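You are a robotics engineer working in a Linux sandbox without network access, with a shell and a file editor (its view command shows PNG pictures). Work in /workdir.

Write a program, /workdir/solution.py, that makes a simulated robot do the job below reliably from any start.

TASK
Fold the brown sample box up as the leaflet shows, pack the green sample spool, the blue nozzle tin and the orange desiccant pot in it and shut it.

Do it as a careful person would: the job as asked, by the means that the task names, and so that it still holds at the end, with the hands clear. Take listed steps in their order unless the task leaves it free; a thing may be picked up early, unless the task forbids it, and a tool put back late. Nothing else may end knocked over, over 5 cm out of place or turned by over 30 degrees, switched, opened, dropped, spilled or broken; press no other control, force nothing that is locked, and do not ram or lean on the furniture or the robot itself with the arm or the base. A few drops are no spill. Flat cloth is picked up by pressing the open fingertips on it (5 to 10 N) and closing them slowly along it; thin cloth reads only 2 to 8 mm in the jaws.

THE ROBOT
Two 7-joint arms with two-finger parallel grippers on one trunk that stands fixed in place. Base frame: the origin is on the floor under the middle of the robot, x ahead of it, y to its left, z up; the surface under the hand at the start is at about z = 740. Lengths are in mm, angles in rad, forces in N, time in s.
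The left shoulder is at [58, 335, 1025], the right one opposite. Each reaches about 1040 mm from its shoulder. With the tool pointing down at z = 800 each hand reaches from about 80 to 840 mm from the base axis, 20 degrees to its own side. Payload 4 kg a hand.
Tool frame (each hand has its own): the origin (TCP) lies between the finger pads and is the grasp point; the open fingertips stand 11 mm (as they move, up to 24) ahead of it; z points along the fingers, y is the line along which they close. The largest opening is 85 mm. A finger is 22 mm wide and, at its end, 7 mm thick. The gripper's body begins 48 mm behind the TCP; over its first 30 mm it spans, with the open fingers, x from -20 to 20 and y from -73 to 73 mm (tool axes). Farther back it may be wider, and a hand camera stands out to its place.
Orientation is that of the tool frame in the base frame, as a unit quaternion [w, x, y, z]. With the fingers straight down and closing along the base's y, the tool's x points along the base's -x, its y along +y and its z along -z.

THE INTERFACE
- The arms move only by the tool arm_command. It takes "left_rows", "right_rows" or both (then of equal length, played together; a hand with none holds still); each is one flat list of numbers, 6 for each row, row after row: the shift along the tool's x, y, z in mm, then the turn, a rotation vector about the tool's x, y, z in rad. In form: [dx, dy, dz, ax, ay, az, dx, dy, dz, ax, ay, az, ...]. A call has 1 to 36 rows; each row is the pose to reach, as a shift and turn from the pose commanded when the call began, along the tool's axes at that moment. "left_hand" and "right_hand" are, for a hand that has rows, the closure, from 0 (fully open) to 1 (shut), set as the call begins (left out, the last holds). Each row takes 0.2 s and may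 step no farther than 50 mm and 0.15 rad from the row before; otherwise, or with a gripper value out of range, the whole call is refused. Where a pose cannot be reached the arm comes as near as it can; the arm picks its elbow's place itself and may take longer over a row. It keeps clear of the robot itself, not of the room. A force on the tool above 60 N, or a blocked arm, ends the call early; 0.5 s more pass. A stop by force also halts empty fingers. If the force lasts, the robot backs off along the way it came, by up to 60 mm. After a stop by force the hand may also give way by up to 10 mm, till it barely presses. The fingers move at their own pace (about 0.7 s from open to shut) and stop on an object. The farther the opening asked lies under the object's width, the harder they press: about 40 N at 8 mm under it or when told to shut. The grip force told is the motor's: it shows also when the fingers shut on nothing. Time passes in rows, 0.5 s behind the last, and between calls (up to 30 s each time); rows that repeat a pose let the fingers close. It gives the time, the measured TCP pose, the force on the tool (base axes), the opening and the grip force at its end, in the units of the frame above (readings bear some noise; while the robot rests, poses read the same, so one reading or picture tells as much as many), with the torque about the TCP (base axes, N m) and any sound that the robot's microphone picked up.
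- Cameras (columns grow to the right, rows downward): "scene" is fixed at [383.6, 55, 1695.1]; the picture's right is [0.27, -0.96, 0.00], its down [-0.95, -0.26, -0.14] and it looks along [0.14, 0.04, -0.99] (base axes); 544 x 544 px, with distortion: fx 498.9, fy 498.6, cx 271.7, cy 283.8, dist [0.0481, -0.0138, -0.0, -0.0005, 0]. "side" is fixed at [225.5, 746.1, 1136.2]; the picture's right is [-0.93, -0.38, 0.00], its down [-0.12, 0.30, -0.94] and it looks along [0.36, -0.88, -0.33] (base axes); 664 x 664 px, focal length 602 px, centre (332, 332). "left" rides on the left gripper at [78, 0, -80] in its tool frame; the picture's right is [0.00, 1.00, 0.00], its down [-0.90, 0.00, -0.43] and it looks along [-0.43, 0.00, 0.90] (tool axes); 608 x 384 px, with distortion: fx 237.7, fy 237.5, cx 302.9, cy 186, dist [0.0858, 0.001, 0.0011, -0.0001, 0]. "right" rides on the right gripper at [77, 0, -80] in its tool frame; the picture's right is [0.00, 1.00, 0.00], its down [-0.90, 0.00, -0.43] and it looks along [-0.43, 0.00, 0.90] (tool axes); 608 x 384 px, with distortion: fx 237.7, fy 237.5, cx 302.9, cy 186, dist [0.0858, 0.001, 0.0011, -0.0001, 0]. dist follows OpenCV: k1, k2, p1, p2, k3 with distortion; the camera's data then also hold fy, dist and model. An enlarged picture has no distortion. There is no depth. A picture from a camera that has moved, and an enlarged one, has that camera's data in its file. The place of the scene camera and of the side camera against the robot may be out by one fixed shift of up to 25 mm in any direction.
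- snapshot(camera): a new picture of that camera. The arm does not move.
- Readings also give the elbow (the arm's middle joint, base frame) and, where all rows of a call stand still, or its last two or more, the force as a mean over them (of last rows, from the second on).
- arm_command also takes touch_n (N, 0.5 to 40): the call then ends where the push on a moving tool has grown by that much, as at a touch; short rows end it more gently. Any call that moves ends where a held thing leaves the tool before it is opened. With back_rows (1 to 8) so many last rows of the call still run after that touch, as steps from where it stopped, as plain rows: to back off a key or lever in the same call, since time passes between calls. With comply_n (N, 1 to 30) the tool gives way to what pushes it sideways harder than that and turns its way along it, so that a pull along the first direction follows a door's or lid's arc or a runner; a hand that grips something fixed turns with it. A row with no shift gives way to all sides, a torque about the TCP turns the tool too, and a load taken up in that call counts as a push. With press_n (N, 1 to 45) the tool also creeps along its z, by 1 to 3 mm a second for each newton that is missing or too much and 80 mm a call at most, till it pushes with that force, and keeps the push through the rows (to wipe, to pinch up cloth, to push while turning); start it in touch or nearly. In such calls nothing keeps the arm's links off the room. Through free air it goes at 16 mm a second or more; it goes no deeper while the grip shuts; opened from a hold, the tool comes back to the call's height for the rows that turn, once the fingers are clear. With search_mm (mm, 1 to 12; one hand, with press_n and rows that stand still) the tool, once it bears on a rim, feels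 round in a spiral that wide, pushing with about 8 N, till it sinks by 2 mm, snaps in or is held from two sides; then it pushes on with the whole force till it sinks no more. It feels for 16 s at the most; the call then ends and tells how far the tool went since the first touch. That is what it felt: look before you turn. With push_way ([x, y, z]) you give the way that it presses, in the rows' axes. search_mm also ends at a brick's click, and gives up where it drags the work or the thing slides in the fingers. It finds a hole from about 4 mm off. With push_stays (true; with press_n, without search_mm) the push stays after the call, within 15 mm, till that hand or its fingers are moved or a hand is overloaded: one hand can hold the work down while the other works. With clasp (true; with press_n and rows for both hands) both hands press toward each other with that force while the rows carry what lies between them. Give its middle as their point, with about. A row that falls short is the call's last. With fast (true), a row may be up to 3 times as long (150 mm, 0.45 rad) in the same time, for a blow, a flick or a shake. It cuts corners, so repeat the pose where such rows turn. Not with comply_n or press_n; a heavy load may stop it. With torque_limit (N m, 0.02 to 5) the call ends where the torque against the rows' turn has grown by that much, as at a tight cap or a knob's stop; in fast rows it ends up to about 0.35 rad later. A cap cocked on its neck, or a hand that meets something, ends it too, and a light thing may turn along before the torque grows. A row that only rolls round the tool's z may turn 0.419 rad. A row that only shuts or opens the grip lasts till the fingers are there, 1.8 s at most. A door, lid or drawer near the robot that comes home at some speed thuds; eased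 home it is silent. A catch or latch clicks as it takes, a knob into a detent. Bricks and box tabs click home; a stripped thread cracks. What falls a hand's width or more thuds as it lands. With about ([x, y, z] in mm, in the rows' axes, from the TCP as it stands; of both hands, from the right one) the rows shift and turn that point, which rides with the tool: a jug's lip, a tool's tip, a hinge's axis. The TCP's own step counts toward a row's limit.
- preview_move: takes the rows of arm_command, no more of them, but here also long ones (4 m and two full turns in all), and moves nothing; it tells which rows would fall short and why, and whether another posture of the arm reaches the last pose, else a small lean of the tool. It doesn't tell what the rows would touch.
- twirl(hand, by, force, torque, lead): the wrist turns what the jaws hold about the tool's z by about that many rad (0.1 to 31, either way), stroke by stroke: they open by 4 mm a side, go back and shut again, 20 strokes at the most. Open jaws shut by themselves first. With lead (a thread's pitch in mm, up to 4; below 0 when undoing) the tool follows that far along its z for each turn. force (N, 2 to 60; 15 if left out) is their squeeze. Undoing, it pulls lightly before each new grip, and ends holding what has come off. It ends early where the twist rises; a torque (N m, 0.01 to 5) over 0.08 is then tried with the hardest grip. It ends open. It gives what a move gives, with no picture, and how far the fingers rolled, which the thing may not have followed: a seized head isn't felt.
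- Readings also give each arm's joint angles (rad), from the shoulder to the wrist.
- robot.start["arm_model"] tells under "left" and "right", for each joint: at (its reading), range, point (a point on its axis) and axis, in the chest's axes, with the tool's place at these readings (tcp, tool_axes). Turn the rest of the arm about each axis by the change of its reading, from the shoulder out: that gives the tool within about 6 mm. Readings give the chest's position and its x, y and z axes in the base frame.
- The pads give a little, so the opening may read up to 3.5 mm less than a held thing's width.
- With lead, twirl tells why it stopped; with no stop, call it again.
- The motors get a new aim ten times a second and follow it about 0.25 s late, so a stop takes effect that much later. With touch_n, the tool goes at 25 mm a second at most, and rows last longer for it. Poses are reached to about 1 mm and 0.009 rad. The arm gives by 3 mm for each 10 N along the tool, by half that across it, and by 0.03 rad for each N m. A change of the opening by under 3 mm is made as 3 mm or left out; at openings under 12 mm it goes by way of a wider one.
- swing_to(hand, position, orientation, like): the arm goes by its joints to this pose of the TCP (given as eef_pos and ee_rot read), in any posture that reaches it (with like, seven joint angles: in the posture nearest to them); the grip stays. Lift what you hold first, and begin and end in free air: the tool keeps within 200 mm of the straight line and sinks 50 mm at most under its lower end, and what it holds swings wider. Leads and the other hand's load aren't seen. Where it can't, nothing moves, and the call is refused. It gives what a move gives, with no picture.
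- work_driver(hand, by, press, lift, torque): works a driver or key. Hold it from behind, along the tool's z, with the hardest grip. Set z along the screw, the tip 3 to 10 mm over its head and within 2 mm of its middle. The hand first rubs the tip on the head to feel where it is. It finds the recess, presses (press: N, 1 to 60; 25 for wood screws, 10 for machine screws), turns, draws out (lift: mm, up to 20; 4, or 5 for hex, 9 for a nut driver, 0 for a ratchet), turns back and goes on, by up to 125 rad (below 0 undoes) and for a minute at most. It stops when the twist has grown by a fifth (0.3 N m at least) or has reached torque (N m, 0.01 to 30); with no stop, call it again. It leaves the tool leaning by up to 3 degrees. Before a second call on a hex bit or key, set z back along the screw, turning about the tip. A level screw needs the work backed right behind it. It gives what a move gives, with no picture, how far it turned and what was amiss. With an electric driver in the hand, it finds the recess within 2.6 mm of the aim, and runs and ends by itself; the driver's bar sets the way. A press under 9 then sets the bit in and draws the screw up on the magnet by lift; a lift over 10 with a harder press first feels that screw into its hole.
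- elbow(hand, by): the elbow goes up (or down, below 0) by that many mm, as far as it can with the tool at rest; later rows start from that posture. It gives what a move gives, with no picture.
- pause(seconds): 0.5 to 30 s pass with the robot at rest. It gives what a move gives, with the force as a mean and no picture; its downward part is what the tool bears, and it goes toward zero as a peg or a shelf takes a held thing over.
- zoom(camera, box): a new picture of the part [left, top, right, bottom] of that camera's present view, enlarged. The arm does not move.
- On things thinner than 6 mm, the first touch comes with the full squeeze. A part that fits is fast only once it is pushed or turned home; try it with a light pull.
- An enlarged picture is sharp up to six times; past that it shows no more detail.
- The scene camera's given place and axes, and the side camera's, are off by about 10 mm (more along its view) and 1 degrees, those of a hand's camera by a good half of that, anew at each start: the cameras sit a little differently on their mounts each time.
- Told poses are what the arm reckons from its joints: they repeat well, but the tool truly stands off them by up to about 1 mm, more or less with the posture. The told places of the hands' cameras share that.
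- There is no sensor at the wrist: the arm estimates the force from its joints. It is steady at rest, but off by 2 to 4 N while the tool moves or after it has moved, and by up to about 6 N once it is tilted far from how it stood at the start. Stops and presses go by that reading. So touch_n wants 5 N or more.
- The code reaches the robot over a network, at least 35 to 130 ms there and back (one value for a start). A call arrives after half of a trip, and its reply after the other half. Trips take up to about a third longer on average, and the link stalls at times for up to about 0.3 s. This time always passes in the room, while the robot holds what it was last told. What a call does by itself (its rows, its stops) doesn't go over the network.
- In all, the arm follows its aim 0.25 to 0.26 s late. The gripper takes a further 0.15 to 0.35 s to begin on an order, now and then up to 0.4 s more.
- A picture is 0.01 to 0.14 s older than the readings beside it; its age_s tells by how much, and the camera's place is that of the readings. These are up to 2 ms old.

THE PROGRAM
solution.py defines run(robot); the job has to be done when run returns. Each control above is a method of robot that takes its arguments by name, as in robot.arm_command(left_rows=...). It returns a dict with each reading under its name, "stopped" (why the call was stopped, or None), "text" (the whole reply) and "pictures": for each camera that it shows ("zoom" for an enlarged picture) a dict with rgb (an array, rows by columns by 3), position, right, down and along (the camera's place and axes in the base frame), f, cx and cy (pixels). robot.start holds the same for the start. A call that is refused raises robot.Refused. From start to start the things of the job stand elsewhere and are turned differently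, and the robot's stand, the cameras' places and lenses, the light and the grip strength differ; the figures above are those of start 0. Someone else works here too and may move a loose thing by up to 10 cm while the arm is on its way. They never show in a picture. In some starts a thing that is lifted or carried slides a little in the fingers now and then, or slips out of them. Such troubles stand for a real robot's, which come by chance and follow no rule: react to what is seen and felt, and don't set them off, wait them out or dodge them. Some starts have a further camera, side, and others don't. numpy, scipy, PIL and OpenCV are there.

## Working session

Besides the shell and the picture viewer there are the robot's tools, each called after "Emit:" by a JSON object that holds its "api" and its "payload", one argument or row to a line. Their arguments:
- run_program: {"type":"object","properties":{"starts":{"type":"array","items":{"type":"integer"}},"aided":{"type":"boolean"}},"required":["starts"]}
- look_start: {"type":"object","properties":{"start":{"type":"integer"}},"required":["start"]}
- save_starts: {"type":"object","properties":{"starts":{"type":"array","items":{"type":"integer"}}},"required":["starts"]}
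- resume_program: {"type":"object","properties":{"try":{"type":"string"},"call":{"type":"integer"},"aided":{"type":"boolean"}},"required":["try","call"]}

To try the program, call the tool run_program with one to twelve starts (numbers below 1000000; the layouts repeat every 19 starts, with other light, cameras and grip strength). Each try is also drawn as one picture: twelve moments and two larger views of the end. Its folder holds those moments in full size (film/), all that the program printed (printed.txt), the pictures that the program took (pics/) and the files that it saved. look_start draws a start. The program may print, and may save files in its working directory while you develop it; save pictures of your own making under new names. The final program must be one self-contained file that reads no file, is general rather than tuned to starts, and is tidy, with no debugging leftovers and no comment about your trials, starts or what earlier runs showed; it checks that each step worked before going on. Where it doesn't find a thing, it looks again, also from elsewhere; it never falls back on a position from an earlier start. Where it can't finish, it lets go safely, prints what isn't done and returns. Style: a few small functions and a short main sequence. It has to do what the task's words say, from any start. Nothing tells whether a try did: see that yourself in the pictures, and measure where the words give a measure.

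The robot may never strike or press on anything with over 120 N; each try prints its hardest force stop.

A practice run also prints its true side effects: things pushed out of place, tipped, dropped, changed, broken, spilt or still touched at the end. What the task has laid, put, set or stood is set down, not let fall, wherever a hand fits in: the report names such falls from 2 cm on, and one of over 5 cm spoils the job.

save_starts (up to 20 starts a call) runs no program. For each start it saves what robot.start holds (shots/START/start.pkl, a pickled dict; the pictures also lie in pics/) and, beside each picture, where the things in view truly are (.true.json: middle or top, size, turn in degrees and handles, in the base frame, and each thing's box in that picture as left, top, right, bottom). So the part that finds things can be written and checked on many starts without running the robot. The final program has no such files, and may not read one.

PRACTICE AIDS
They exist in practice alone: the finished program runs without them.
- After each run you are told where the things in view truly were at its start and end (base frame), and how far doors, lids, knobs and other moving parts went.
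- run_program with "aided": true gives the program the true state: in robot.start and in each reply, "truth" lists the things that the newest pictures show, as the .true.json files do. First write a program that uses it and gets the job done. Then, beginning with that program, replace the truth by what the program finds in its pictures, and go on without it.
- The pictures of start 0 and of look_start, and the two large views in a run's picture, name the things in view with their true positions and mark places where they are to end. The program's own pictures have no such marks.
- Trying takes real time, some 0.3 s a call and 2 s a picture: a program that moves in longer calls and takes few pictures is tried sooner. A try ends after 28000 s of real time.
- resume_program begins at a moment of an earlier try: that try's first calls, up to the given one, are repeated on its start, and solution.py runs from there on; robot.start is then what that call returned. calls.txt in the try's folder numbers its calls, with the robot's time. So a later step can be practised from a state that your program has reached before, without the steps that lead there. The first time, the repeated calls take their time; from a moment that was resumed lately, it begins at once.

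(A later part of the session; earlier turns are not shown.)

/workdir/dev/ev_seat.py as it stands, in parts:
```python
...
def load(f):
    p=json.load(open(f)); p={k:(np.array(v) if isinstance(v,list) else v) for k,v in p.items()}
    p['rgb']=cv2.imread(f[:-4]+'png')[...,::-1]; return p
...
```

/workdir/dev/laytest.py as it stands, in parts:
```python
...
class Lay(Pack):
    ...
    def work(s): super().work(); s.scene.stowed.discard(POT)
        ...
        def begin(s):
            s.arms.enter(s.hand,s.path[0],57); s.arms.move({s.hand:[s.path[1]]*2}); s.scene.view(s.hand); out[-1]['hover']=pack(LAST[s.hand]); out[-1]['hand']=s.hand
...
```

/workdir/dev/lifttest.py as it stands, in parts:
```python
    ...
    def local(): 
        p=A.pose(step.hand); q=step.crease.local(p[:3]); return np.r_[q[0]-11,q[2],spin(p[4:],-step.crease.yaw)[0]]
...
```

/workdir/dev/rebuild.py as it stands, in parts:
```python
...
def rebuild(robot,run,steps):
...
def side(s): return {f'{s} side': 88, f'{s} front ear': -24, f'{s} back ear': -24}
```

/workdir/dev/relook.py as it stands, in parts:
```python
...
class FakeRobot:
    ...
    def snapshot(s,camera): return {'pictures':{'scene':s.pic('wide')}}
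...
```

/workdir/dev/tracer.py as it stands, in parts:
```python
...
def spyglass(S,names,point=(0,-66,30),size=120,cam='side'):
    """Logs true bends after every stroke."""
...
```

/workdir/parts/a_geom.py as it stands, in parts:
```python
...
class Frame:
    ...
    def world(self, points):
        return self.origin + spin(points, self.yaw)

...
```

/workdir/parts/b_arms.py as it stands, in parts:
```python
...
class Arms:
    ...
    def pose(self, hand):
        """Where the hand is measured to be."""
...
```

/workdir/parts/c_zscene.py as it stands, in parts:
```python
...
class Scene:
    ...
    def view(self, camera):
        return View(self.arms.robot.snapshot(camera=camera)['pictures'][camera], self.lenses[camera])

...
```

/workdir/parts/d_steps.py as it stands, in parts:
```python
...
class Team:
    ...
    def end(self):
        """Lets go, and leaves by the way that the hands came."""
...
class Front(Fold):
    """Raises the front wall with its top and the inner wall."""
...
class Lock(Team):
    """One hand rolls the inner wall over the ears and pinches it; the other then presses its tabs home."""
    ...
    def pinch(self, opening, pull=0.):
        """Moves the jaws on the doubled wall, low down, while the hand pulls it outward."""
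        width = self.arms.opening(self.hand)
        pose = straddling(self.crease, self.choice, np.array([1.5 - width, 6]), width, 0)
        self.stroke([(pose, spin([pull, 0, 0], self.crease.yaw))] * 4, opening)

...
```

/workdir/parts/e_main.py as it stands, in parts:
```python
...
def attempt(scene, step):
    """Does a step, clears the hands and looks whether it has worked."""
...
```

```bash
cd /workdir && sed -n 1,238p parts/d_steps.py
```

```text
# ---------------------------------------------------------------- folding the tray

FLOOR = 2.5         # the height at which fingertips bear on flat card
BEAR = 15.          # N with which a finger bears on an edge, so that friction lifts it
SET = 6.            # s for which a crease is held overbent, so that it stays


def chain_end(lengths, bends, short=0.):
    """Where the outer face of a chain of bent panels ends, less short: (out from the crease, up)."""
    slopes = np.cumsum(bends)
    lengths = np.r_[lengths[:-1], lengths[-1] - short]
    return np.array([lengths @ cos(slopes) + 1.5 * sin(slopes[-1]),
                     lengths @ sin(slopes) + 1.5 - 1.5 * cos(slopes[-1])])


def push(slope, along, across):
    """A force toward the crease along a panel at this slope, and across it the way it folds."""
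    return across * unit(slope + 90) - along * unit(slope)


def holder_options(box, spots):
    """Ways to press on the card, at one or more points each; the hand leans only along its narrow side."""
    for spot, heading, lean in itertools.product(spots, range(0, 360, 45), (0, -10, 10, -20, 20)):
        points = np.atleast_2d(spot) + [0, 0, FINGER * abs(sin(lean))]
        yield 0., None, [box.pose(point, heading, lean * unit(heading)) for point in points]


class Team:
    """A step in which one hand holds the card down, and answers each push, while the other works on it.

    Making a team plans the step.  Its bends are those at which the creases should rest afterward.
    """
    height, weight, openings = TRAVEL, 28., (0, 0)      # of the way in; N of the hold; of worker and holder

    def __init__(self, scene, options, holds):
        self.scene, self.arms = scene, scene.arms
        workers, holders = (ranked(ways, scene.obstacles(), scene.flops, self.height) for ways in (options, holds))
        refused = []
        while True:
            self.cost, work, hold = best_pair(workers, holders, self.mismatch, refused)
            if not work or len(refused) == 60:
                raise Trouble('no room for both hands')
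            pressed = pressing(hold.hand, hold.path[0], [0, 0, -1.5 * self.weight])
            if scene.allows(hold._replace(path=pressed[None]), work):
                break
            refused.append((work, hold))
        self.hand, self.choice, self.path = work.hand, work.choice, work.path
        self.holder, (self.spot, *self.later) = hold.hand, hold.path

    def mismatch(self, choice, hold):
        return 0.

    def holding(self, force=(0, 0, 0)):
        return pressing(self.holder, self.spot, [-force[0], -force[1], -self.weight])

    def begin(self):
        self.arms.enter(self.holder, self.spot, self.openings[1], self.height)
        self.arms.move({self.holder: [raised(self.spot, 60)]})
        self.scene.confirm()
        self.arms.move({self.holder: [raised(self.spot, 12), self.spot, self.holding()]})
        self.arms.enter(self.hand, self.path[0], self.openings[0], self.height)

    def stroke(self, steps, opening=None):
        """Runs the working hand through (pose, force), while the other holds against it."""
        work = np.array([pressing(self.hand, pose, force) for pose, force in steps])
        work[:, 3] += 360 * np.round((self.path[0][3] - work[:, 3]) / 360)
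        self.arms.move({self.hand: work, self.holder: [self.holding(force) for _, force in steps]},
                       None if opening is None else {self.hand: opening})

    def glide(self, poses, opening=None):
        self.stroke([(pose, np.zeros(3)) for pose in poses], opening)

    def end(self):
        """Lets go, and leaves by the way that the hands came."""
        for hand, opening in zip((self.hand, self.holder), self.openings):
            if self.arms.opening(hand) < opening - 5:
                self.arms.grip(hand, opening)
        with contextlib.suppress(Trouble):
            if self.arms.away(self.hand):
                way_back = self.arms.aim[self.hand], self.path[0]
                self.arms.move({self.hand: [raised(pose, self.height) for pose in way_back]})
            self.arms.park(self.hand, height=self.height)
        if self.arms.aim[self.holder][2] < self.spot[2]:
            self.arms.move({self.holder: [self.spot]})
        self.arms.park(self.holder, self.hand, height=self.height)

    def done(self):
        return all(abs(self.scene.bends[name] - bend) < 18 for name, bend in self.bends.items())


def at_crease(crease, choice, place, force=(0, 0), tilt=0.):
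    """The pose and force for shut fingers whose inner lower edge is at place, (out, up) from the crease."""
    spot, heading, lean = choice[0], choice[1], np.add(choice[2], [tilt, 0])
    axes = tool_axes([0, 0, 0, heading, *lean])
    tip = [place[0], spot, place[1] + 7 * abs(axes[2, 1])] + FINGER * axes[:, 0] * np.sign(axes[0, 0])
    return crease.pose(tip, heading, lean), spin([force[0], 0, force[1]], crease.yaw)


class Fold(Team):
    """Folds a chain of panels about a crease whose frame has x pointing out along the flat card."""
    shares, slope, grip, force = [1], 60, 7, 8

    def __init__(self, scene, crease, spots, holds):
        self.crease, self.length = crease, sum(self.lengths)
        reach = [(self.length + 7, 0), (self.length / 2, self.length / 2), chain_end(self.lengths, self.shapes[-1], 8)]
        usable = [spot for spot in spots if not scene.brink(crease.world([self.length, spot, 0]))]
        choices = itertools.product(usable, (0, 180), itertools.product((0, -8), (0, -12, 12, -22, 22)))
        options = [(abs(choice[0]) / 25 + abs(choice[2][1]) / 4 - choice[2][0] / 2, choice,
                    [at_crease(crease, choice, place)[0] for place in reach]) for choice in choices]
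        super().__init__(scene, options, holder_options(scene.box, [(*hold, FLOOR) for hold in holds]))

    def mismatch(self, choice, hold):
        return abs(self.crease.local(hold[:3])[1] - choice[0]) / 12

    def trace(self, points):
        self.stroke([at_crease(self.crease, self.choice, *point) for point in points])

    def feel_edge(self, force):
        """Bears on the flat panel's edge and sets the crease by where that is."""
        start, edge = self.length + 7, (self.length, 0)
        self.trace([((start, 10),), ((start, 4),), ((start, 0), (0, -5))])
        for _ in range(3):
            self.trace([(edge, (-force, -9))] * 2)
            expected, _ = at_crease(self.crease, self.choice, edge)
            miss = (self.arms.pose(self.hand) - expected)[:2] @ unit(self.crease.yaw)
            self.crease = self.crease.part(miss, 0, 0)
            if abs(miss) < 2:
                return
        raise Trouble('no edge where the panel should end')

    def lift(self):
        """Lifts the edge by friction, far enough to leave it standing off the table."""
        for force in (BEAR, BEAR + 3, BEAR + 6, BEAR + 6):
            self.feel_edge(force)
            points = [(chain_end(self.lengths, np.multiply(self.shares, s)), push(s, force, min(s / 6 - 2, 3)))
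                      for s in np.arange(0, self.slope + 1, 5)]
            self.trace(points[:7])
            held = np.linalg.norm(self.arms.give(self.hand)) > 4
            if held:
                self.trace(points[7:])
                self.arms.wait(2)
            (out, up), far = points[-1 if held else 6][0], self.length + 7
            self.trace([((out + 10, up + 2),), ((far, up * 0.7),), ((far, 1),)])
            if held:
                return
        raise Trouble('the edge slips off the fingers')

    def bend(self):
        """Pushes the panels through their shapes, reaching past the edge, and holds the last."""
        points = []
        for bends in self.shapes:
            slope = sum(bends)
            place = chain_end(self.lengths, bends, self.grip * (slope >= 90)) - [0, self.grip * (slope < 90)]
            points.append((np.maximum(place, [-np.inf, 1]), push(slope, 4 * max(0, cos(slope)), 4)))
        self.trace(points + [(points[-1][0], push(slope, 0, self.force))])
        self.arms.wait(SET)
        self.trace([(place,) for place, _ in points[:len(points) // 4:-1]])

    def work(self):
        if sum(max(0, self.scene.bends.get(name, 0)) for name in self.bends) < 40:
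            self.lift()
        else:
            self.trace([((self.length + 7, 1),)])
        self.bend()


class Side(Fold):
    lengths, grip, force, shapes = [41.3], 8, 10, np.linspace([20], [153], 12)

    def __init__(self, scene, side):
        sign, self.bends = SIDES[side], {f'{side} side': 88, f'{side} front ear': -24, f'{side} back ear': -24}
        super().__init__(scene, scene.box.part(91.5 * sign, 0, 90 - 90 * sign), (0, -30, 30),
                         [(-55 * sign, y) for y in (-30, 0, 30)])


class Ears(Team):
    """Swings in the two ears of a side, and sets that side upright again."""

    def __init__(self, scene, side):
        self.box, self.sign = scene.box, SIDES[side]
        self.bends = {f'{side} front ear': 86, f'{side} back ear': 86}
        leans = [(0, 0)] + [lean * unit(way) for lean in (10, 20) for way in range(0, 360, 45)]
        options = [(0., choice, [pose for end in (-1, 1) for pose in self.sweep(choice, end)[::2]])
                   for choice in itertools.product(range(0, 360, 45), leans)]
        super().__init__(scene, options, holder_options(self.box, [(-50 * self.sign, y, FLOOR) for y in (-25, 0, 25)]))

    def touching(self, choice, point, way):
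        """The pose of shut fingers beside an upright panel that passes through the point and faces this way."""
        point, out = np.array([point, [*unit(way), 0]]) * [self.sign, 1, 1]
        x, y, z = out @ tool_axes([0, 0, 0, choice[0], *choice[1]])
        return self.box.pose(point + out * (1.5 + FINGER * abs(x) + 9 * abs(y) + 25 * max(0, z)), *choice)

    def sweep(self, choice, end):
        """Poses that swing an ear round; the fingers rise and roll toward its root, so as not to drag it down."""
        angles = np.linspace(-55, 156, 15)
        share = ramp(angles, 25, 115)
        points = np.c_[[92.5, 65.7 * end] + ((44 - 17 * share) * unit(end * (angles + 90))).T, 10 + 17 * share]
        return [self.touching(choice, point, end * angle) for point, angle in zip(points, angles)]

    def work(self):
        for end in (-1, 1):
            poses = self.sweep(self.choice, end)
            self.glide([raised(poses[0], 62)] + poses)
            self.arms.wait(SET)
            self.glide(poses[:7:-1] + [raised(poses[8], 62)])
        nudge = (110, 62), (110, 26), *[(88, 26)] * 3, (110, 26)
        self.glide([self.touching(self.choice, [x, 0, z], 0) for x, z in nudge])

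    def done(self):
        return all(self.scene.ear(name) > 60 for name in self.bends)


class Front(Fold):
    """Raises the front wall with its top and the inner wall."""
    lengths, shares, slope, grip, force = [41.1, 6.8, 38.1], (0, 0.7, 0.3), 65, 16, 4
    shapes = [(0, 15, 3), (0, 24, 6), (8, 32, 10), (20, 38, 13), (35, 40, 13), (50, 40, 13), (70, 36, 12), (92, 32, 8)]
    bends = {'front wall': 49, 'wall top': 24, 'inner wall': 7}

    def __init__(self, scene):
        super().__init__(scene, scene.box.part(0, -69, -90), (0, -20, 20), [(x, 45) for x in (-30, 0, 30)])

    def work(self):
        super().work()
        self.trace([((60, 50),)])


def drawback(opening):
    """How far the open fingertips stand behind the shut ones."""
    return 57 * (cos(5.9) - np.sqrt(1 - (opening / 114 - sin(5.9)) ** 2))


def straddling(crease, choice, place, opening, lean):
    """The pose of open jaws, leaning outward, whose inner pad ends at place, (out, up) from the crease."""
    spot, heading, aside = choice
    out, up = place + opening / 2 * unit(-lean) - drawback(opening) * unit(90 - lean)
    return crease.pose([out, spot, up], heading, (lean, aside))
```

```bash
cd /workdir && sed -n 20,80p runs/148_start206/log.txt | cut -c1-240; echo; for d in runs/148_start20* runs/152_* runs/153_*; do echo $d $(grep -A4 "^Lock" $d/log.txt | grep look | grep -o -E "(fw|top|iw)=[0-9]+" | tr '\n' ' ') "|" $(grep END $d/log.txt | tail -1); done
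```

```text
  look t278 #134 box [450.6 -27.3  70.2] err [-2.  -1.3 -0.8] RFE=-26~86 RBE=83~86
Front  right 11 previews refused 0 (0, 0, (0, 0)) room 32 hold [-0. 45.] [-200.   -9.    3.]
   edge z 0.5 give [15.  -1.6  7.1] on
  look t329 #158 box [447.6 -25.9  70.1] err [-1.9 -0.2 -0.9] RFE=83 top=-0~24 fw=0~49 iw=9~7
Lock  right 20 previews refused 0 (-35, -90, -10) room 34 hold [36. 45.] [70.  3.  9.]
   t353 #168 stopped in row 3 (right hand): the held thing left the tool; the comma
   t364 #176  heard: click, click
  look t375 #183 box [453.6 -25.8  67.3] err [-1.5 -1.2 -0.7] top=94~84 fw=51~90 iw=9~96
Pack green sample spool left 3 previews refused 0 56
   hover 0.92 [2. 0.] [ 2.3 -3.5]
  look t400 #197 box [453.6 -25.7  67.4] err [-1.3 -1.2 -0.6] RFE=90 fw=89 iw=85
   at [-45.    9.9  15. ]
Pack blue nozzle tin right 4 previews refused 0 59
   hover 0.87 [ 2. -2.] [ 1.3 -0.5]
  look t420 #210 box [453.6 -25.9  67.3] err [-1.5 -1.3 -0.7] 
   at [49.7  5.  13. ]
Pack orange desiccant pot right 3 previews refused 0 35
   hover 0.79 [0. 0.] [-1.7  0.5]
  look t442 #223 box [453.5 -25.8  67.4] err [-1.4 -1.2 -0.6] 
   at [ 3.5 20.8 17. ]
Slide  right 3 previews refused 0 
  look t465 #238 box [467.4 -42.6  -0. ] err [ 0.4 -3.6 -0. ] 
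Wing  right 11 previews refused 0 (0, 0, (0, 12)) room 36 hold [ 70. 187.] [-90.   0.   0.]
   edge z -0.5 give [11.5  0.6  0.6] on
   slip -> again with 18.0
   edge z -0.5 give [15.6 -0.4  0.2] on
  look t521 #267 box [467.1 -42.9  -0.2] err [ 0.1 -2.9 -0.2] LW=93~94
Wing  left 12 previews refused 0 (0, 0, (0, 0)) room 31 hold [-48. 160.] [ 90.  -0. -10.]
   edge z 0.4 give [14.9  2.4  7.5] on
  look t569 #289 box [467.6 -42.6   0.2] err [-0.5 -3.6 -0.8] RW=97~94
Flap  left 12 previews refused 0 (0, 0, (0, 0)) room 26 hold [-50. 135.] [135.   0.   0.]
   edge z 0.0 give [10.1 -0.5  1.8] on
   ! #311 swing right [-0.1  0.1  0.1  2.1 -0.   0.9  1.3] t617
  look t617 #313 box [466.8 -43.2  -0. ] err [-0.2 -3.2 -0. ] F=59~59
Back  left 32 previews refused 0 (85.5, 180) room 37 hold [ 91. -28.] [ 90.  -0. -35.]
  look t664 #334 box [467.4 -41.1  -0.7] err [ 0.4 -2.1 -0.7] bw=-0~40
Shut  left 44 previews refused 0 (0, 0, (0, -10)) room 12 hold [  0. -91.] [-91. -10. -20.]
  look t703 #353 box [466.3 -30.6  -1. ] err [ 0.1 11.4 -0. ] bw=42~87 F=86~89 lid=93~92  tin off [ 1.4 12.6] pool off [-0.5 13.3]  pot off [ 2.7 13.4]
   END top=92 iw=87 RLW=97 bw=42 LLW=90 flap=86@26 lid=93@42
Seat  right 3 previews refused 0 
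  look t715 #360 box [466.3 -31.8  -0.8] err [ 0.1 10.2  0.2] bw=87  tin off [ 1.4 11.4] pool off [-0.6 11.9]  pot off [ 2.6 12.1]
   END top=92 iw=87 RLW=97 bw=87 LLW=90 flap=86@24 lid=94@41
  ! The box is folded, packed and shut.

runs/148_start200 fw=89 top=95 iw=6 | END RLW=96 LLW=90 bw=42 lid=94@42 top=92 flap=86@25 iw=87
runs/148_start201 fw=89 top=95 iw=23 | END top=91 iw=88 RLW=97 bw=45 lid=94@41 LLW=89 flap=85@24
runs/148_start202 fw=89 top=95 iw=84 | END LLW=90 bw=42 top=92 iw=87 lid=93@43 RLW=95 flap=85@24
runs/148_start203 fw=51 top=95 iw=25 | END LLW=90 RLW=97 bw=42 lid=94@42 flap=86@25 top=92 iw=87
runs/148_start204 fw=89 top=95 iw=85 | END top=90 iw=89 RLW=97 bw=87 LLW=89 lid=94@42 flap=86@25
runs/148_start205 iw=85 top=95 fw=89 | END iw=88 top=91 RLW=97 bw=42 lid=95@41 LLW=90 flap=85@23
runs/148_start206 top=94 fw=51 iw=9 | END top=92 iw=87 RLW=97 bw=87 LLW=90 flap=86@24 lid=94@41
runs/148_start207 fw=89 top=95 iw=85 | END top=92 iw=87 bw=87 LLW=90 lid=95@40 RLW=97 flap=84@21
runs/148_start208 fw=89 top=95 iw=85 | END top=91 LLW=89 bw=43 iw=88 lid=93@42 RLW=96 flap=86@26
runs/148_start209 iw=7 top=95 fw=89 | END LLW=90 lid=92@43 bw=87 flap=86@25 RLW=95 iw=86 top=93
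runs/152_start200 fw=89 top=95 iw=7 | END RLW=96 LLW=90 bw=41 lid=94@41 top=92 flap=85@24 iw=88
runs/152_start201 fw=89 top=95 iw=20 | END top=91 iw=88 RLW=98 bw=45 lid=94@42 LLW=89 flap=86@25
runs/152_start204 fw=89 top=95 iw=85 | END top=92 iw=87 RLW=95 bw=43 LLW=90 lid=94@42 flap=86@25
runs/152_start206 top=92 fw=51 iw=26 | END top=90 iw=90 RLW=97 bw=43 LLW=90 flap=85@22 lid=95@41
runs/152_start208 fw=89 top=95 iw=85 | END top=92 LLW=89 bw=43 iw=87 lid=94@42 RLW=95 flap=86@25
runs/152_start209 iw=6 top=94 fw=89 | END LLW=90 lid=93@43 bw=87 flap=84@22 RLW=97 iw=87 top=92
runs/153_start210 fw=89 top=95 iw=85 | END top=92 LLW=88 bw=40 iw=87 RLW=95 lid=93@43 flap=85@23
runs/153_start211 fw=89 top=94 iw=85 | END top=92 iw=87 bw=42 LLW=90 lid=94@42 RLW=96 flap=86@25
runs/153_start212 fw=89 top=95 iw=85 | END top=91 iw=88 RLW=98 bw=45 LLW=90 lid=94@42 flap=86@25
runs/153_start213 | END top=91 iw=88 RLW=95 bw=41 LLW=90 lid=94@41 flap=85@23
```

```bash
cd /workdir && cat dev/rebuild.py; cat dev/load.py; sed -n 1,60p dev/exp.py; awk '$4=="snapshot"||$4=="zoom"||$4=="pause"||$4=="swing_to"' runs/155_start130/calls.txt | tr '\n' ';' | cut -c1-3000
```

```text
"""Rebuilds the scene of an unaided run from its pictures, up to the nth zoom, for resume_program."""
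import tracer
from tracer import *
import resurvey
def rebuild(robot,run,steps):
    F=resurvey.Fake(run); F.survey()
    for aims in steps:
        while 'zoom' not in F.fs[1]: F.fs.pop(0)
        if isinstance(aims,Frame): F.box=aims; aims={}
        F.look(aims); F.bends.update(aims)
    install(); robot.start=dict(robot.pause(seconds=0.5)); R=Robot(robot); S=Scene(Arms(R))
    for h in HANDS: S.arms.aim[h]=np.r_[PARK[h],S.arms.aim[h][3],0,0]
    S.box,S.bends,S.top,S.items,S.lenses=F.box,F.bends,F.top,F.items,F.lenses
    return S
def side(s): return {f'{s} side': 88, f'{s} front ear': -24, f'{s} back ear': -24}
import glob
for _f in sorted(glob.glob('/workdir/parts/*.py')): exec(compile(open(_f).read(),_f,'exec'))
np.set_printoptions(precision=1,suppress=True,linewidth=200)
from load import *
import pickle
_log=None
def log(*a):
    global _log
    if _log is None: _log=open('log.txt','a')
    print(*a,file=_log,flush=True)
def short(n): return {'lid':'lid','lid flap':'flap','front wall':'fw','wall top':'top','inner wall':'iw','back wall':'bw'}.get(n,''.join(w[0] for w in n.split()).upper())
TRUE={}
def take(rep):
    new={t['name'].replace('brown sample box ',''):t for t in rep.get('truth',[]) or []}
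    TRUE.update(new); return new
def truth(robot,tag='',cam='scene'):
    new=take(robot.snapshot(camera=cam)); b=TRUE['brown sample box']
    log(tag,'BOX',b['centre'],b['yaw'],b['tilt'],' '.join(f"{short(n)}={t['now']:.0f}" for n,t in sorted(new.items()) if abs(t.get('now',0))>0.5))
    return Frame(b['centre'][0],b['centre'][1],b['yaw'])
def resume(robot):
    robot.start=dict(robot.pause(seconds=0.5)); return Arms(robot)
def say(A,F,*hs,tag=''):
    for h in hs: log(f"  {tag} t{A.reading['clock']:.0f} {h[0]} tip",F.local(A.pose(h)[:3]),'give',spin(A.give(h),-F.yaw),'F',spin(A.reading[h+'_contact_force'],-F.yaw),'w',A.opening(h))
_cams={}
def view(robot,p,size=130,cam='side'):
    if cam not in _cams or cam in HANDS: _cams[cam]=robot.snapshot(camera=cam)['pictures'][cam]
    c=_cams[cam]; H,W=c['rgb'].shape[:2]
    d=p+[0,0,740]-c['position']; z=d@c['along']; u=c['cx']+c['f']*(d@c['right'])/z; v=c['cy']+c['f']*(d@c['down'])/z; r=size*c['f']/z
    return take(robot.zoom(camera=cam,box=[int(max(0,u-r)),int(max(0,v-r)),int(min(W,u+r)),int(min(H,v+r))]))
class Aided:
    """Stands in for the vision."""
    def __init__(s,robot): s.robot=robot; take(robot.start); s.look()
    def look(s,tag=''):
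        s.box=truth(s.robot,tag); return s.box
    def item(s,name):
        t=TRUE[name]; return Frame(*t['centre'][:2],t['yaw'])
    def obstacles(s,but=None):
        return np.array([[*t['centre'][:2],t['centre'][2]-740,np.hypot(*t['size'][:2])/2*(0.75 if 'tin' not in n else 1)] for n,t in TRUE.items() if n in ITEMS and n!=but]+[[0,0,-999,1]])

def spy(A):
    """Logs stops and sounds."""
    call=A.call
    def c(control,**k):
        r=call(control,**k)
        h=re.findall('heard:.*',r['text'])
        if r['stopped'] or h or 'short by' in r['text']: log(f"  t{r['clock']:.0f}",(r['stopped'] or '')[:70],h,re.findall('.*short by.*',r['text']))
        return r
    A.call=c; return A
def items(F): log('  items',{n.split()[-1]:(F.local(np.array(t['centre'])-[0,0,740]).round().tolist(),round(wrap(t['yaw']-F.yaw)),t['tilt']) for n,t in TRUE.items() if n in ITEMS})
3 4.9 s snapshot;4 6.2 s zoom;6 8.6 s snapshot;8 10.5 s snapshot;11 16.8 s snapshot;14 22.4 s snapshot;16 24.3 s snapshot;19 30.7 s snapshot;21 36.2 s snapshot;22 36.5 s zoom;30 60.1 s snapshot;42 79.6 s pause;45 90.7 s pause;51 101.1 s snapshot;52 101.6 s zoom;56 108.4 s snapshot;63 122.8 s pause;66 133.8 s pause;72 144.2 s snapshot;73 144.7 s zoom;77 151.4 s snapshot;81 165.7 s pause;84 180.8 s pause;91 193.3 s snapshot;92 193.7 s zoom;96 201.2 s snapshot;100 217.4 s pause;103 232.5 s pause;110 245.9 s snapshot;111 246.4 s zoom;116 259.5 s snapshot;123 274.6 s pause;126 285.6 s pause;133 297.6 s snapshot;134 298.0 s zoom;139 308.5 s snapshot;159 345.5 s snapshot;160 346.0 s zoom;165 356.8 s snapshot;169 364.3 s snapshot;173 371.7 s snapshot;174 372.0 s zoom;178 378.9 s snapshot;182 386.1 s snapshot;186 392.0 s snapshot;187 392.4 s zoom;191 398.9 s snapshot;195 408.0 s snapshot;199 413.6 s snapshot;200 414.0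 s zoom;208 425.4 s snapshot;214 436.6 s snapshot;215 436.9 s zoom;219 445.2 s snapshot;235 473.3 s pause;238 484.5 s pause;244 496.4 s snapshot;245 496.9 s zoom;249 503.4 s snapshot;256 519.7 s pause;259 531.1 s pause;265 543.6 s snapshot;266 544.1 s zoom;270 551.5 s snapshot;285 577.8 s pause;288 589.0 s pause;294 600.5 s snapshot;295 600.9 s zoom;299 607.7 s snapshot;307 633.8 s pause;315 648.3 s snapshot;316 648.8 s zoom;321 657.3 s snapshot;334 684.4 s snapshot;335 684.8 s zoom;338 690.8 s snapshot;341 696.1 s snapshot;342 696.4 s zoom;
```

```bash
cd /workdir && sed -n 1,260p parts/b_arms.py
```

```text
# ---------------------------------------------------------------- the arms

SHOULDER = {'left': np.array([58., 335., 285.]), 'right': np.array([58., -335., 285.])}
PARK = {'left': np.array([350., 400., 170.]), 'right': np.array([350., -400., 170.])}
UPPER_ARM, FOREARM, WRIST = 420.8, 314.3, 333.5
ELBOW_UP = 0, 0.2, 0, 2.1, 0, 0.9       # the first six joints of a parked arm
TRAVEL = 95.        # the fingertips cross the work at this height
# Balls that cover a hand: place in the tool's axes, from the fingertips, radius, and shift along y as it opens.
HAND = np.array([[x, y * side, -z, radius, share * side] for side in (-1, 1) for x, y, z, radius, share in
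                 [(-5, 3, 7, 7, .5), (5, 3, 7, 7, .5), (0, 3, 22, 11, .5), (0, 8, 38, 13, .5), (0, 24, 52, 18, .4),
                  (0, 46, 76, 21, .1), (56, 25, 162, 23, 0)]]
                + [[0, 0, -80, 30, 0], [-36, 0, -116, 24, 0], [80, 0, -108, 24, 0], [52, 0, -130, 14, 0]]
                + [[0, 0, -z, 40, 0] for z in range(115, 270, 30)] + [[0, 0, -300, 46, 0], [0, 0, -WRIST, 50, 0]])
RADII = np.r_[HAND[:, 3], [52, 56, 60, 60, 60, 60, 64, 64]]


def outreach(hand, poses):
    """From the shoulder to the wrist."""
    return poses[..., :3] - WRIST * tool_axes(poses)[..., 2] - SHOULDER[hand]


def twist(hand, poses):
    """How far the wrist is turned from the middle of its range."""
    return poses[..., 3] - bearing(outreach(hand, poses))


def unwound(hand, path):
    """The path, with the whole turns that keep the wrist nearest to the middle of its range."""
    path = np.array(path, float)
    path[..., 3] -= 360 * np.round(np.mean(twist(hand, path)) / 360)
    return path


def arm_balls(hand, poses, opening=0.):
    """The middles of the balls that cover the hand and its arm, at each pose."""
    out = outreach(hand, poses)
    span = np.linalg.norm(out, axis=1, keepdims=True)
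    along = out / span
    side = np.cross([0, 0, 1], along)
    side /= np.linalg.norm(side, axis=1, keepdims=True)
    foot = np.minimum((UPPER_ARM ** 2 - FOREARM ** 2 + span ** 2) / (2 * span), UPPER_ARM)
    swivel = -0.07 * twist(hand, poses)[:, None] - SHOULDER[hand][1] / 48
    elbow = along * foot + np.sqrt(UPPER_ARM ** 2 - foot ** 2) * (
        cos(swivel) * np.cross(along, side) + sin(swivel) * side)
    arm = [out + (elbow - out) * t for t in np.arange(1, 8) / 7] + [elbow * 0.75]
    places = HAND[:, :3] + np.outer(HAND[:, 4], [0, opening, 0])
    fingers = poses[:, None, :3] + np.einsum('nij,mj->nmi', tool_axes(poses), places)
    return np.concatenate([fingers, SHOULDER[hand] + np.stack(arm, 1)], 1)


def gap(balls, others, radii):
    """The least room between an arm's balls and other balls."""
    a, b = balls.reshape(-1, 3), others.reshape(-1, 3)
    squares = (a * a).sum(1)[:, None] + (b * b).sum(1) - 2 * a @ b.T
    return (np.sqrt(abs(squares)) - np.resize(RADII, len(a))[:, None] - np.resize(radii, len(b))).min()


def compliance(hand, pose):
    """The matrix that tells by how many mm the fingertips give for each newton."""
    out = outreach(hand, pose)
    span = np.linalg.norm(out)
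    give = span / 850 * np.outer([0.39, 0, 1], [0.39, 0, 1]) + np.diag([0.74, span / 620, 0])
    return spin(spin(give, bearing(out)).T, bearing(out))


def pressing(hand, pose, force):
    """The aim that makes fingertips at this pose push with this force."""
    return pose + np.r_[compliance(hand, pose) @ force, 0, 0, 0]


def parked(hand, pose):
    """The pose at the side from which the hand comes to this one, and to which it returns."""
    return np.r_[PARK[hand], bearing(PARK[hand] - SHOULDER[hand]) + 0.85 * twist(hand, pose), 0, 0]


def way_in(hand, pose, height=TRAVEL):
    return [raised(parked(hand, pose), height), raised(pose, height), pose]


class Arms:
    """Moves the hands through poses and keeps the latest readings."""

    def __init__(self, robot):
        self.robot, self.reading, self.clicks, self.aim = robot, robot.start, 0, {}
        for hand, sense in zip(HANDS, (-1, 1)):
            wrist = np.degrees(self.reading[hand + '_joint angles'][6])
            self.aim[hand] = np.array([0, 0, 0, sense * wrist, 0, 0])
            self.aim[hand] = self.pose(hand)

    def pose(self, hand):
        """Where the hand is measured to be."""
        axes = Rotation.from_quat(np.roll(self.reading[hand + '_ee_rot'], -1)).as_matrix()
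        tip = self.reading[hand + '_eef_pos'] + TIP * axes[:, 2] - [0, 0, TABLE]
        lean = np.degrees(np.arccos(np.clip(-axes[2, 2], -1, 1))) * unit(bearing(-axes[:, 2]))
        upright = tool_axes([0, 0, 0, 0, *lean]).T @ axes[:, 0]
        near = self.aim[hand][3]
        return np.r_[tip, near + wrap(-bearing(upright) - near), lean]

    def give(self, hand):
        """How far the hand is pushed off its aim: a measure of the force on it."""
        return (self.pose(hand) - self.aim[hand])[:3]

    def opening(self, hand):
        return self.reading[hand + '_gripper_width']

    def call(self, control, **arguments):
        try:
            self.reading = getattr(self.robot, control)(**arguments)
        except self.robot.Refused as refusal:
            raise Trouble(refusal) from None
        self.clicks += ''.join(re.findall('heard:.*', self.reading['text'])).count('click')
        return self.reading

    def rows(self, hand, poses):
        start, axes = tool_axes(self.aim[hand]), tool_axes(poses)
        shift = poses[:, :3] - TIP * axes[..., 2] - (self.aim[hand][:3] - TIP * start[:, 2])
        return np.c_[shift @ start, turn_vectors(start.T @ axes)].ravel().tolist()

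    def move(self, paths, openings=None, step=45., carrying=False, **options):
        """Runs each hand through its poses, all in the same calls."""
        paths = {h: refine(np.vstack([self.aim[h], p]), step) for h, p in paths.items()}
        count = max(map(len, paths.values()))
        paths = {h: np.vstack([p] + [p[-1]] * (count - len(p))) for h, p in paths.items()}
        grips = {h + '_hand': 1 - mm / 85 for h, mm in (openings or {}).items()}
        while count:
            turned = np.max([abs(p[:, 3:] - self.aim[h][3:]).sum(1) for h, p in paths.items()], 0)
            n = min(36, count, *np.flatnonzero(turned > 165))
            rows = {h + '_rows': self.rows(h, p[:n]) for h, p in paths.items()}
            self.call('arm_command', **rows, **grips, **options)
            self.aim.update({h: p[n - 1] for h, p in paths.items()})
            stop = self.reading['stopped'] or ''
            short = re.search(r'(\w+) hand out of reach.*?row (\d+)', self.reading['text'])
            if short and not stop:
                self.aim.update({h: p[int(short[2]) - 1] for h, p in paths.items()}, **{short[1]: self.pose(short[1])})
                raise Trouble('a pose is out of reach')
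            if stop:
                self.aim.update({h: self.pose(h) for h in paths})
                if carrying or 'left the tool' not in stop:
                    raise Trouble(stop)
                done = int(re.search(r'row (\d+)', stop)[1]) - 1
                return self.move({h: p[done:] for h, p in paths.items()}, openings, step, **options)
            paths, count = {h: p[n:] for h, p in paths.items()}, count - n

    def grip(self, hand, opening):
        self.move({hand: [self.aim[hand]] * 2}, {hand: opening})

    def wait(self, seconds):
        self.call('pause', seconds=seconds)

    def away(self, hand):
        return np.linalg.norm(self.aim[hand][:2] - PARK[hand][:2]) > 5

    def park(self, *hands, height=TRAVEL):
        """Lifts the hands and takes them to the sides, one after the other; one that is hindered tries again later."""
        for hand in filter(self.away, hands * 3):
            with contextlib.suppress(Trouble):
                self.move({hand: way_in(hand, self.aim[hand], height)[1::-1]})
                self.settle(hand)
        if any(map(self.away, hands)):
            raise Trouble('a hand cannot get clear')

    def settle(self, hand):
        """Gives a parked arm that has gone over its shoulder, or is off its aim, its usual posture again."""
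        joints, axes = self.reading[hand + '_joint angles'], tool_axes(self.aim[hand])
        if joints[1] < 0 or np.linalg.norm(self.give(hand)) > 2.5:
            position = self.aim[hand][:3] - TIP * axes[:, 2] + [0, 0, TABLE]
            orientation = np.roll(Rotation.from_matrix(axes).as_quat(), 1)
            self.call('swing_to', hand=hand, position=position.tolist(), orientation=orientation.tolist(),
                      like=[*ELBOW_UP, joints[6]])

    def can_follow(self, *plans):
        """Whether the robot finds that parked hands, coming in one after the other, reach all of their plans."""
        ways = [refine(np.array([self.aim[plan.hand], *way_in(plan.hand, plan.path[0], plan.height)]), 400, 60)
                for plan in plans]
        count, rows = sum(map(len, ways)), {}
        for index, (plan, way) in enumerate(zip(plans, ways)):
            way = np.vstack([self.aim[plan.hand]] * sum(map(len, ways[:index])) + [way] + [way[-1]] * 36)[:count]
            steps = np.linspace(0, len(plan.path) - 1, min(36 - count, 16)).round().astype(int) * (plan is plans[-1])
            rows[plan.hand + '_rows'] = self.rows(plan.hand, np.vstack([way, plan.path[steps]]))
        with contextlib.suppress(self.robot.Refused):
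            return 'short by' not in self.robot.preview_move(**rows)['text']

    def enter(self, hand, pose, opening=0., height=TRAVEL):
        """Brings a parked hand to above the pose."""
        self.move({hand: way_in(hand, pose, height)[:2]}, {hand: opening})


def strain(hand, path, obstacles):
    """How awkward the path is for this arm; infinite where it can't be done."""
    wrists = outreach(hand, path)
    span = np.linalg.norm(wrists, axis=1)
    room = gap(arm_balls(hand, path), obstacles[:, :3], obstacles[:, 3])
    if span.max() > 715 or span.min() < 280 or room < 0 or path[:, 0].min() < 200:
        return np.inf
    stretch = span.max() / 200 + max(0, span.max() - 660) ** 2 / 150 + max(0, 200 - wrists[:, 0].min()) ** 2 / 200
    turning = np.linalg.norm(path[:, 4:], axis=1).max() / 3 + (abs(twist(hand, path)).max() / 120) ** 4
    return stretch + turning + max(0, 12 - room)


Plan = namedtuple('Plan', 'cost hand choice path height balls')


def ranked(options, obstacles, flops, height=TRAVEL):
    """Plans for either hand from options, (cost, choice, path), the easiest first; one that has flopped counts less."""
    plans = []
    for (cost, choice, path), hand in itertools.product(options, HANDS):
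        path = unwound(hand, path)
        cost += strain(hand, path, obstacles) + sum(5 * all(abs(path[0] - pose) < 7) for pose in flops[hand])
        if np.isfinite(cost):
            sweep = np.vstack([refine(np.array(way_in(hand, path[0], height)), 45, 30),
                               refine(np.vstack([path[0], path]), 40, 10)])
            plans.append(Plan(cost, hand, choice, path, height, arm_balls(hand, sweep)))
    if not plans:
        raise Trouble('no hand can get there')
    return sorted(plans, key=lambda plan: plan.cost)


def best_pair(workers, holders, mismatch, refused):
    """The cost and the plans of the working and holding hand that go best together, apart from the refused pairs."""
    best = np.inf, None, None
    for work in workers:
        for hold in holders:
            if work.cost + hold.cost >= best[0]:
                break
            cost = work.cost + hold.cost + mismatch(work.choice, hold.path[0])
            cost += sum((0, 2, np.inf)[(work is pair[0]) + (hold is pair[1])] for pair in refused)
            if hold.hand != work.hand and cost < best[0]:
                room = gap(work.balls, arm_balls(hold.hand, hold.path), RADII)
                cost += max(0, 35 - room) ** 2 / 40 if room > 6 else np.inf
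                if cost < best[0]:
                    best = cost, work, hold
    return best
```

```bash
cd /workdir && cat > solution.py <<'EOF'
import sys; sys.path.insert(0,'/workdir/dev')
from rebuild import *
def run(robot):
    try:
        S=rebuild(robot,'155_start130',[side('left'),side('right'),{'left front ear':86,'left back ear':86},{'right front ear':86,'right back ear':86},Front.bends])
        lk=spyglass(S,['front wall','wall top','inner wall','left front ear','right front ear','left side','right side'],cam='scene')
        load.attempt(S,Lock(S)); lk('after')
    except Exception: log(traceback.format_exc())
EOF
sed -n 1,40p dev/resurvey.py; sed -n 134,160p runs/155_start130/calls.txt | tr '\n' ';'
```

```text
"""Replays Scene.survey on the recorded pictures of a run."""
import sys; sys.path.insert(0,'/workdir/dev')
from load import *
import json
def pic(f):
    p=json.load(open(f[:-3]+'json')); p={k:(np.array(v) if isinstance(v,list) else v) for k,v in p.items()}
    p['rgb']=cv2.imread(f)[...,::-1]; return p
def files(run): return [f for f in sorted(glob.glob(f'/workdir/runs/{run}/pics/*.png'),key=lambda f:int(f.split('/')[-1].split('_')[0])) if '/000_' not in f]
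class Fake(Scene):
    def __init__(s,run):
        super().__init__(type('A',(),{})()); s.fs=files(run); s.log=[]
        s.arms.aim={h:np.r_[PARK[h],bearing(PARK[h]-SHOULDER[h]),0,0] for h in HANDS}; s.arms.opening=lambda h:85
    def view(s,camera):
        f=s.fs.pop(0); assert camera in f or 'zoom' in f,(camera,f); v=View(pic(f),s.lenses[camera]); s.log.append(v); return v
    def close_up(s,wide): return s.view('scene')
    def hand_views(s,hand,target): return [s.view(hand) for _ in range(3)]
if __name__=='__main__':
    S=Fake(sys.argv[1]); S.survey()
    print(S.box.origin,S.box.yaw,S.top,{n:f.origin for n,f in S.items.items()},[l.error for l in S.lenses.values()])
    import off; T=off.true_things(int(sys.argv[1].split('start')[1])); print({n:T[n]['centre'] for n in ITEMS},off.TOPS[int(sys.argv[1].split('start')[1])%19])
    for v in (S.log[0],S.log[8]):
        q=np.r_[T[POT]['centre'][:2],0]; u=v.pixels(q+[0,0,28]).astype(int); print('known',v.known[u[1],u[0]],'tones',v.tones[u[1]-7,u[0]]*100,v.tones[u[1]-25,u[0]]*100)
        k=v.known; v.known=0*k; print(match(v,white,[ITEMS[POT].shape],q,16,[0])[1]); v.known=k
    v=S.log[8]; cv2.imwrite('/tmp/a.png',np.hstack([S.log[0].picture['rgb'][...,::-1],(v.picture['rgb'][...,::-1]*(1-.5*v.known[...,None])).astype(np.uint8)]))
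134 298.0 s zoom;135 298.6 s preview_move;136 303.4 s arm_command;137 307.4 s arm_command;138 308.4 s arm_command;139 308.5 s snapshot;140 310.0 s arm_command;141 314.9 s arm_command;142 317.4 s arm_command;143 318.6 s arm_command;144 319.7 s arm_command;145 321.1 s arm_command;146 323.3 s arm_command;147 324.7 s arm_command;148 326.1 s arm_command;149 327.5 s arm_command;150 329.7 s arm_command;151 331.1 s arm_command;152 332.5 s arm_command;153 333.9 s arm_command;154 335.5 s arm_command;155 337.4 s arm_command;156 340.7 s arm_command;157 342.2 s arm_command;158 345.4 s arm_command;159 345.5 s snapshot;160 346.0 s zoom;
```

Emit:
{"api": "resume_program", "payload": {
  "try": "155_start130",
  "call": 134,
  "aided": true
}}

```text
start 130: the program ran to its end; ended at 357 s after 40 calls; force stops 0; side effects: none; picture: runs/156_start130/film.png
truly, at the start (base frame, mm): brown sample box middle [452.0, -24.0, 741.0], turned 71.0 degrees; green sample spool middle [558.0, 200.0, 752.0], turned -115.0 degrees; brown sample box inside top [450.0, -23.0, 743.0], turned 71.0 degrees; blue nozzle tin middle [317.0, -205.0, 750.0], turned -99.0 degrees; orange desiccant pot middle [594.0, -218.0, 754.0], turned -19.0 degrees; brown sample box right side middle [489.0, 82.0, 741.0], turned to 0.0 degrees (shut 90.0, open 0.0); brown sample box right front ear middle [575.0, 52.0, 741.0], turned to -0.0 degrees (shut 90.0, open 0.0); brown sample box right back ear middle [405.0, 112.0, 741.0], turned to 0.0 degrees (shut 90.0, open 0.0); brown sample box left front ear middle [501.0, -160.0, 741.0], turned to -0.0 degrees (shut 90.0, open 0.0); brown sample box right lid wing middle [319.0, 132.0, 741.0], turned to 0.0 degrees (shut 90.0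, open 0.0); brown sample box left side middle [415.0, -129.0, 741.0], turned to 0.0 degrees (shut 90.0, open 0.0); brown sample box front wall middle [537.0, -53.0, 741.0], turned to -0.0 degrees (shut 90.0, open 0.0); brown sample box back wall middle [367.0, 6.0, 741.0], turned to -0.0 degrees (shut 90.0, open 0.0); brown sample box wall top middle [559.0, -61.0, 741.0], turned to -0.0 degrees (shut 90.0, open 0.0); brown sample box inner wall middle [581.0, -69.0, 741.0], turned to -0.0 degrees (shut 90.0, open 0.0); brown sample box left back ear middle [331.0, -100.0, 741.0], turned to 0.0 degrees (shut 90.0, open 0.0)
truly, at the end (base frame, mm): brown sample box middle [447.0, -24.0, 742.0], turned 70.0 degrees; green sample spool middle [558.0, 200.0, 752.0], turned -115.0 degrees; brown sample box inside top [445.0, -23.0, 743.0], turned 70.0 degrees; blue nozzle tin middle [317.0, -205.0, 750.0], turned -99.0 degrees; orange desiccant pot middle [594.0, -218.0, 754.0], turned -19.0 degrees; yellow cloth middle [512.0, 529.0, 758.0], its own corners [[441.0, 600.0, 743.0], [511.0, 522.0, 743.0], [637.0, 484.0, 743.0], [444.0, 516.0, 743.0]], 25% lying open; planet carrier middle [569.0, -546.0, 758.0], turned -81.0 degrees; brown sample box right lid wing middle [316.0, 133.0, 742.0], turned to 0.0 degrees (shut 90.0, open 0.0); brown sample box left side middle [415.0, -110.0, 762.0], turned to 89.4 degrees (shut 90.0, open 0.0); brown sample box left front ear middle [486.0, -108.0, 762.0], turned to 89.5 degrees (shut 90.0, open 0.0); ring gear middle [529.0, -672.0, 754.0], turned -108.0 degrees; brown sample box left back ear middle [360.0, -65.0, 762.0], turned to 85.1 degrees (shut 90.0, open 0.0); brown sample box right back ear middle [406.0, 64.0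, 762.0], turned to 83.1 degrees (shut 90.0, open 0.0); brown sample box right side middle [478.0, 63.0, 762.0], turned to 88.8 degrees (shut 90.0, open 0.0); brown sample box left lid wing middle [246.0, -59.0, 741.0], turned to 0.0 degrees (shut 90.0, open 0.0); brown sample box lid flap middle [208.0, 64.0, 741.0], turned to -0.0 degrees (shut 90.0, open 0.0)
truly, parts that move: brown sample box right side turns from 90 (shut) to 0 (open) degrees: 0 at the start, 0 to 152.9 on the way, 88.8 at the end; brown sample box right front ear turns from 90 (shut) to 0 (open) degrees: -0 at the start, -53.2 to 145.2 on the way, 89.5 at the end; brown sample box right back ear turns from 90 (shut) to 0 (open) degrees: 0 at the start, -53.2 to 142.8 on the way, 83.1 at the end; brown sample box left front ear turns from 90 (shut) to 0 (open) degrees: -0 at the start, -53.1 to 149.8 on the way, 89.5 at the end; brown sample box right lid wing turns from 90 (shut) to 0 (open) degrees: 0 at the start, 0 to 0 on the way, 0 at the end; brown sample box left side turns from 90 (shut) to 0 (open) degrees: 0 at the start, 0 to 152.8 on the way, 89.4 at the end; brown sample box front wall turns from 90 (shut) to 0 (open) degrees: -0 at the start, -0.2 to 90.7 on the way, 89.3 at the end; brown sample box back wall turns from 90 (shut) to 0 (open) degrees: -0 at the start, -0.5 to 0.3 on the way, -0 at the end
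```

```bash
cd /workdir && cp backup/solution_16b.py /tmp/keep.py; cat runs/156_start130/log.txt | cut -c1-250
```

```text
Lock  right 20 previews refused 0 (-35, -90, -10) room 34 hold [36. 45.] [71.  3.  9.]
    t326  fw=91 top=29 iw=57 LFE=90 RFE=90 LS=89 RS=87 l [-1.5 -6.2 14.7] w0.0/28N r [-0.1  0.3  3.4] w45.5/1N
    t327  fw=91 top=48 iw=61 LFE=90 RFE=90 LS=89 RS=87 l [-1.5 -6.2 14.7] w0.0/27N r [-0.1 -0.   2.9] w40.3/1N
    t329  fw=88 top=56 iw=72 LFE=90 RFE=89 LS=89 RS=87 l [-1.4 -6.2 14.7] w0.0/28N r [-0.  -0.2  2.4] w35.3/4N
    t330  fw=88 top=61 iw=86 LFE=89 RFE=89 LS=89 RS=88 l [-1.4 -6.  14.7] w0.0/28N r [-0.8 -1.1  0.5] w26.5/5N
    t332  fw=88 top=61 iw=94 LFE=89 RFE=89 LS=89 RS=88 l [-1.5 -5.9 14.6] w0.0/28N r [-0.9 -0.4  0.2] w23.6/4N
    t334  fw=87 top=58 iw=94 LFE=89 RFE=89 LS=89 RS=88 l [-1.5 -6.  14.7] w0.0/28N r [-0.3  1.6  0.5] w29.2/1N
    t335  fw=91 top=59 iw=120 LFE=90 RFE=90 LS=89 RS=88 l [ -1.7 -15.9  17.7] w0.0/28N r [-1.1  2.5 -1.7] w9.2/38N
    t337  fw=91 top=60 iw=120 LFE=90 RFE=90 LS=89 RS=88 l [-1.4 -4.3 14.8] w0.0/28N r [-0.1  1.5 -0.4] w9.2/38N
    t341  fw=89 top=71 iw=104 LFE=90 RFE=90 LS=89 RS=88 l [-0.4 -9.1 20.4] w0.0/30N r [-0.5  0.9  0.1] w15.1/0N
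    t343  fw=90 top=70 iw=110 LFE=90 RFE=90 LS=89 RS=88 l [-0.2 -8.6 20.4] w0.0/30N r [-0.2 -0.4  0.5] w9.2/38N
   t344 #29  heard: click, click
    t344  fw=90 top=83 iw=96 LFE=90 RFE=90 LS=89 RS=89 l [ -0.5 -10.3  23.5] w0.0/28N r [0.  1.  0.1] w15.1/0N
  look t356 #37 box [446.3 -25.6  69.5] err [-1.7  0.1 -0.5] LS=89 LFE=90 LBE=85 RBE=83 RS=89 iw=96~96 RFE=90 fw=90~90 top=83~84
    t356 after fw=90? top=83? iw=96? LFE=90 RFE=90? LS=89 RS=89 l [-0.3 -0.4  0.8] w0.0/30N r [ 1.1 -0.7  0.1] w43.9/0N
```

```bash
cd /workdir && cat > solution.py <<'EOF'
import sys; sys.path.insert(0,'/workdir/dev')
from rebuild import *
def run(robot):
    try:
        S=rebuild(robot,'155_start130',[side('left'),side('right'),{'left front ear':86,'left back ear':86},{'right front ear':86,'right back ear':86},Front.bends])
        lk=spyglass(S,['front wall','wall top','inner wall'],cam='scene')
        L=Lock(S); L.begin(); L.work(); log('clicked', S.box.local(S.arms.pose(L.holder)[:3]))
        for L.weight in (42,48):
            L.pinch(15); log(L.weight, S.box.local(S.arms.pose(L.holder)[:3]), S.arms.reading[L.holder+'_contact_force'])
        view(robot,S.box.world([0,-66,30]),70,'scene'); robot.snapshot(camera=L.hand); robot.snapshot(camera=L.holder)
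        L.weight=10; L.pinch(15); L.weight=44; L.pinch(15); log(L.weight, S.box.local(S.arms.pose(L.holder)[:3]))
        L.pinch(0); L.pinch(15); log(L.weight, S.box.local(S.arms.pose(L.holder)[:3]))
        L.end(); lk('after')
    except Exception: log(traceback.format_exc())
EOF
```

```text
(no output)
```

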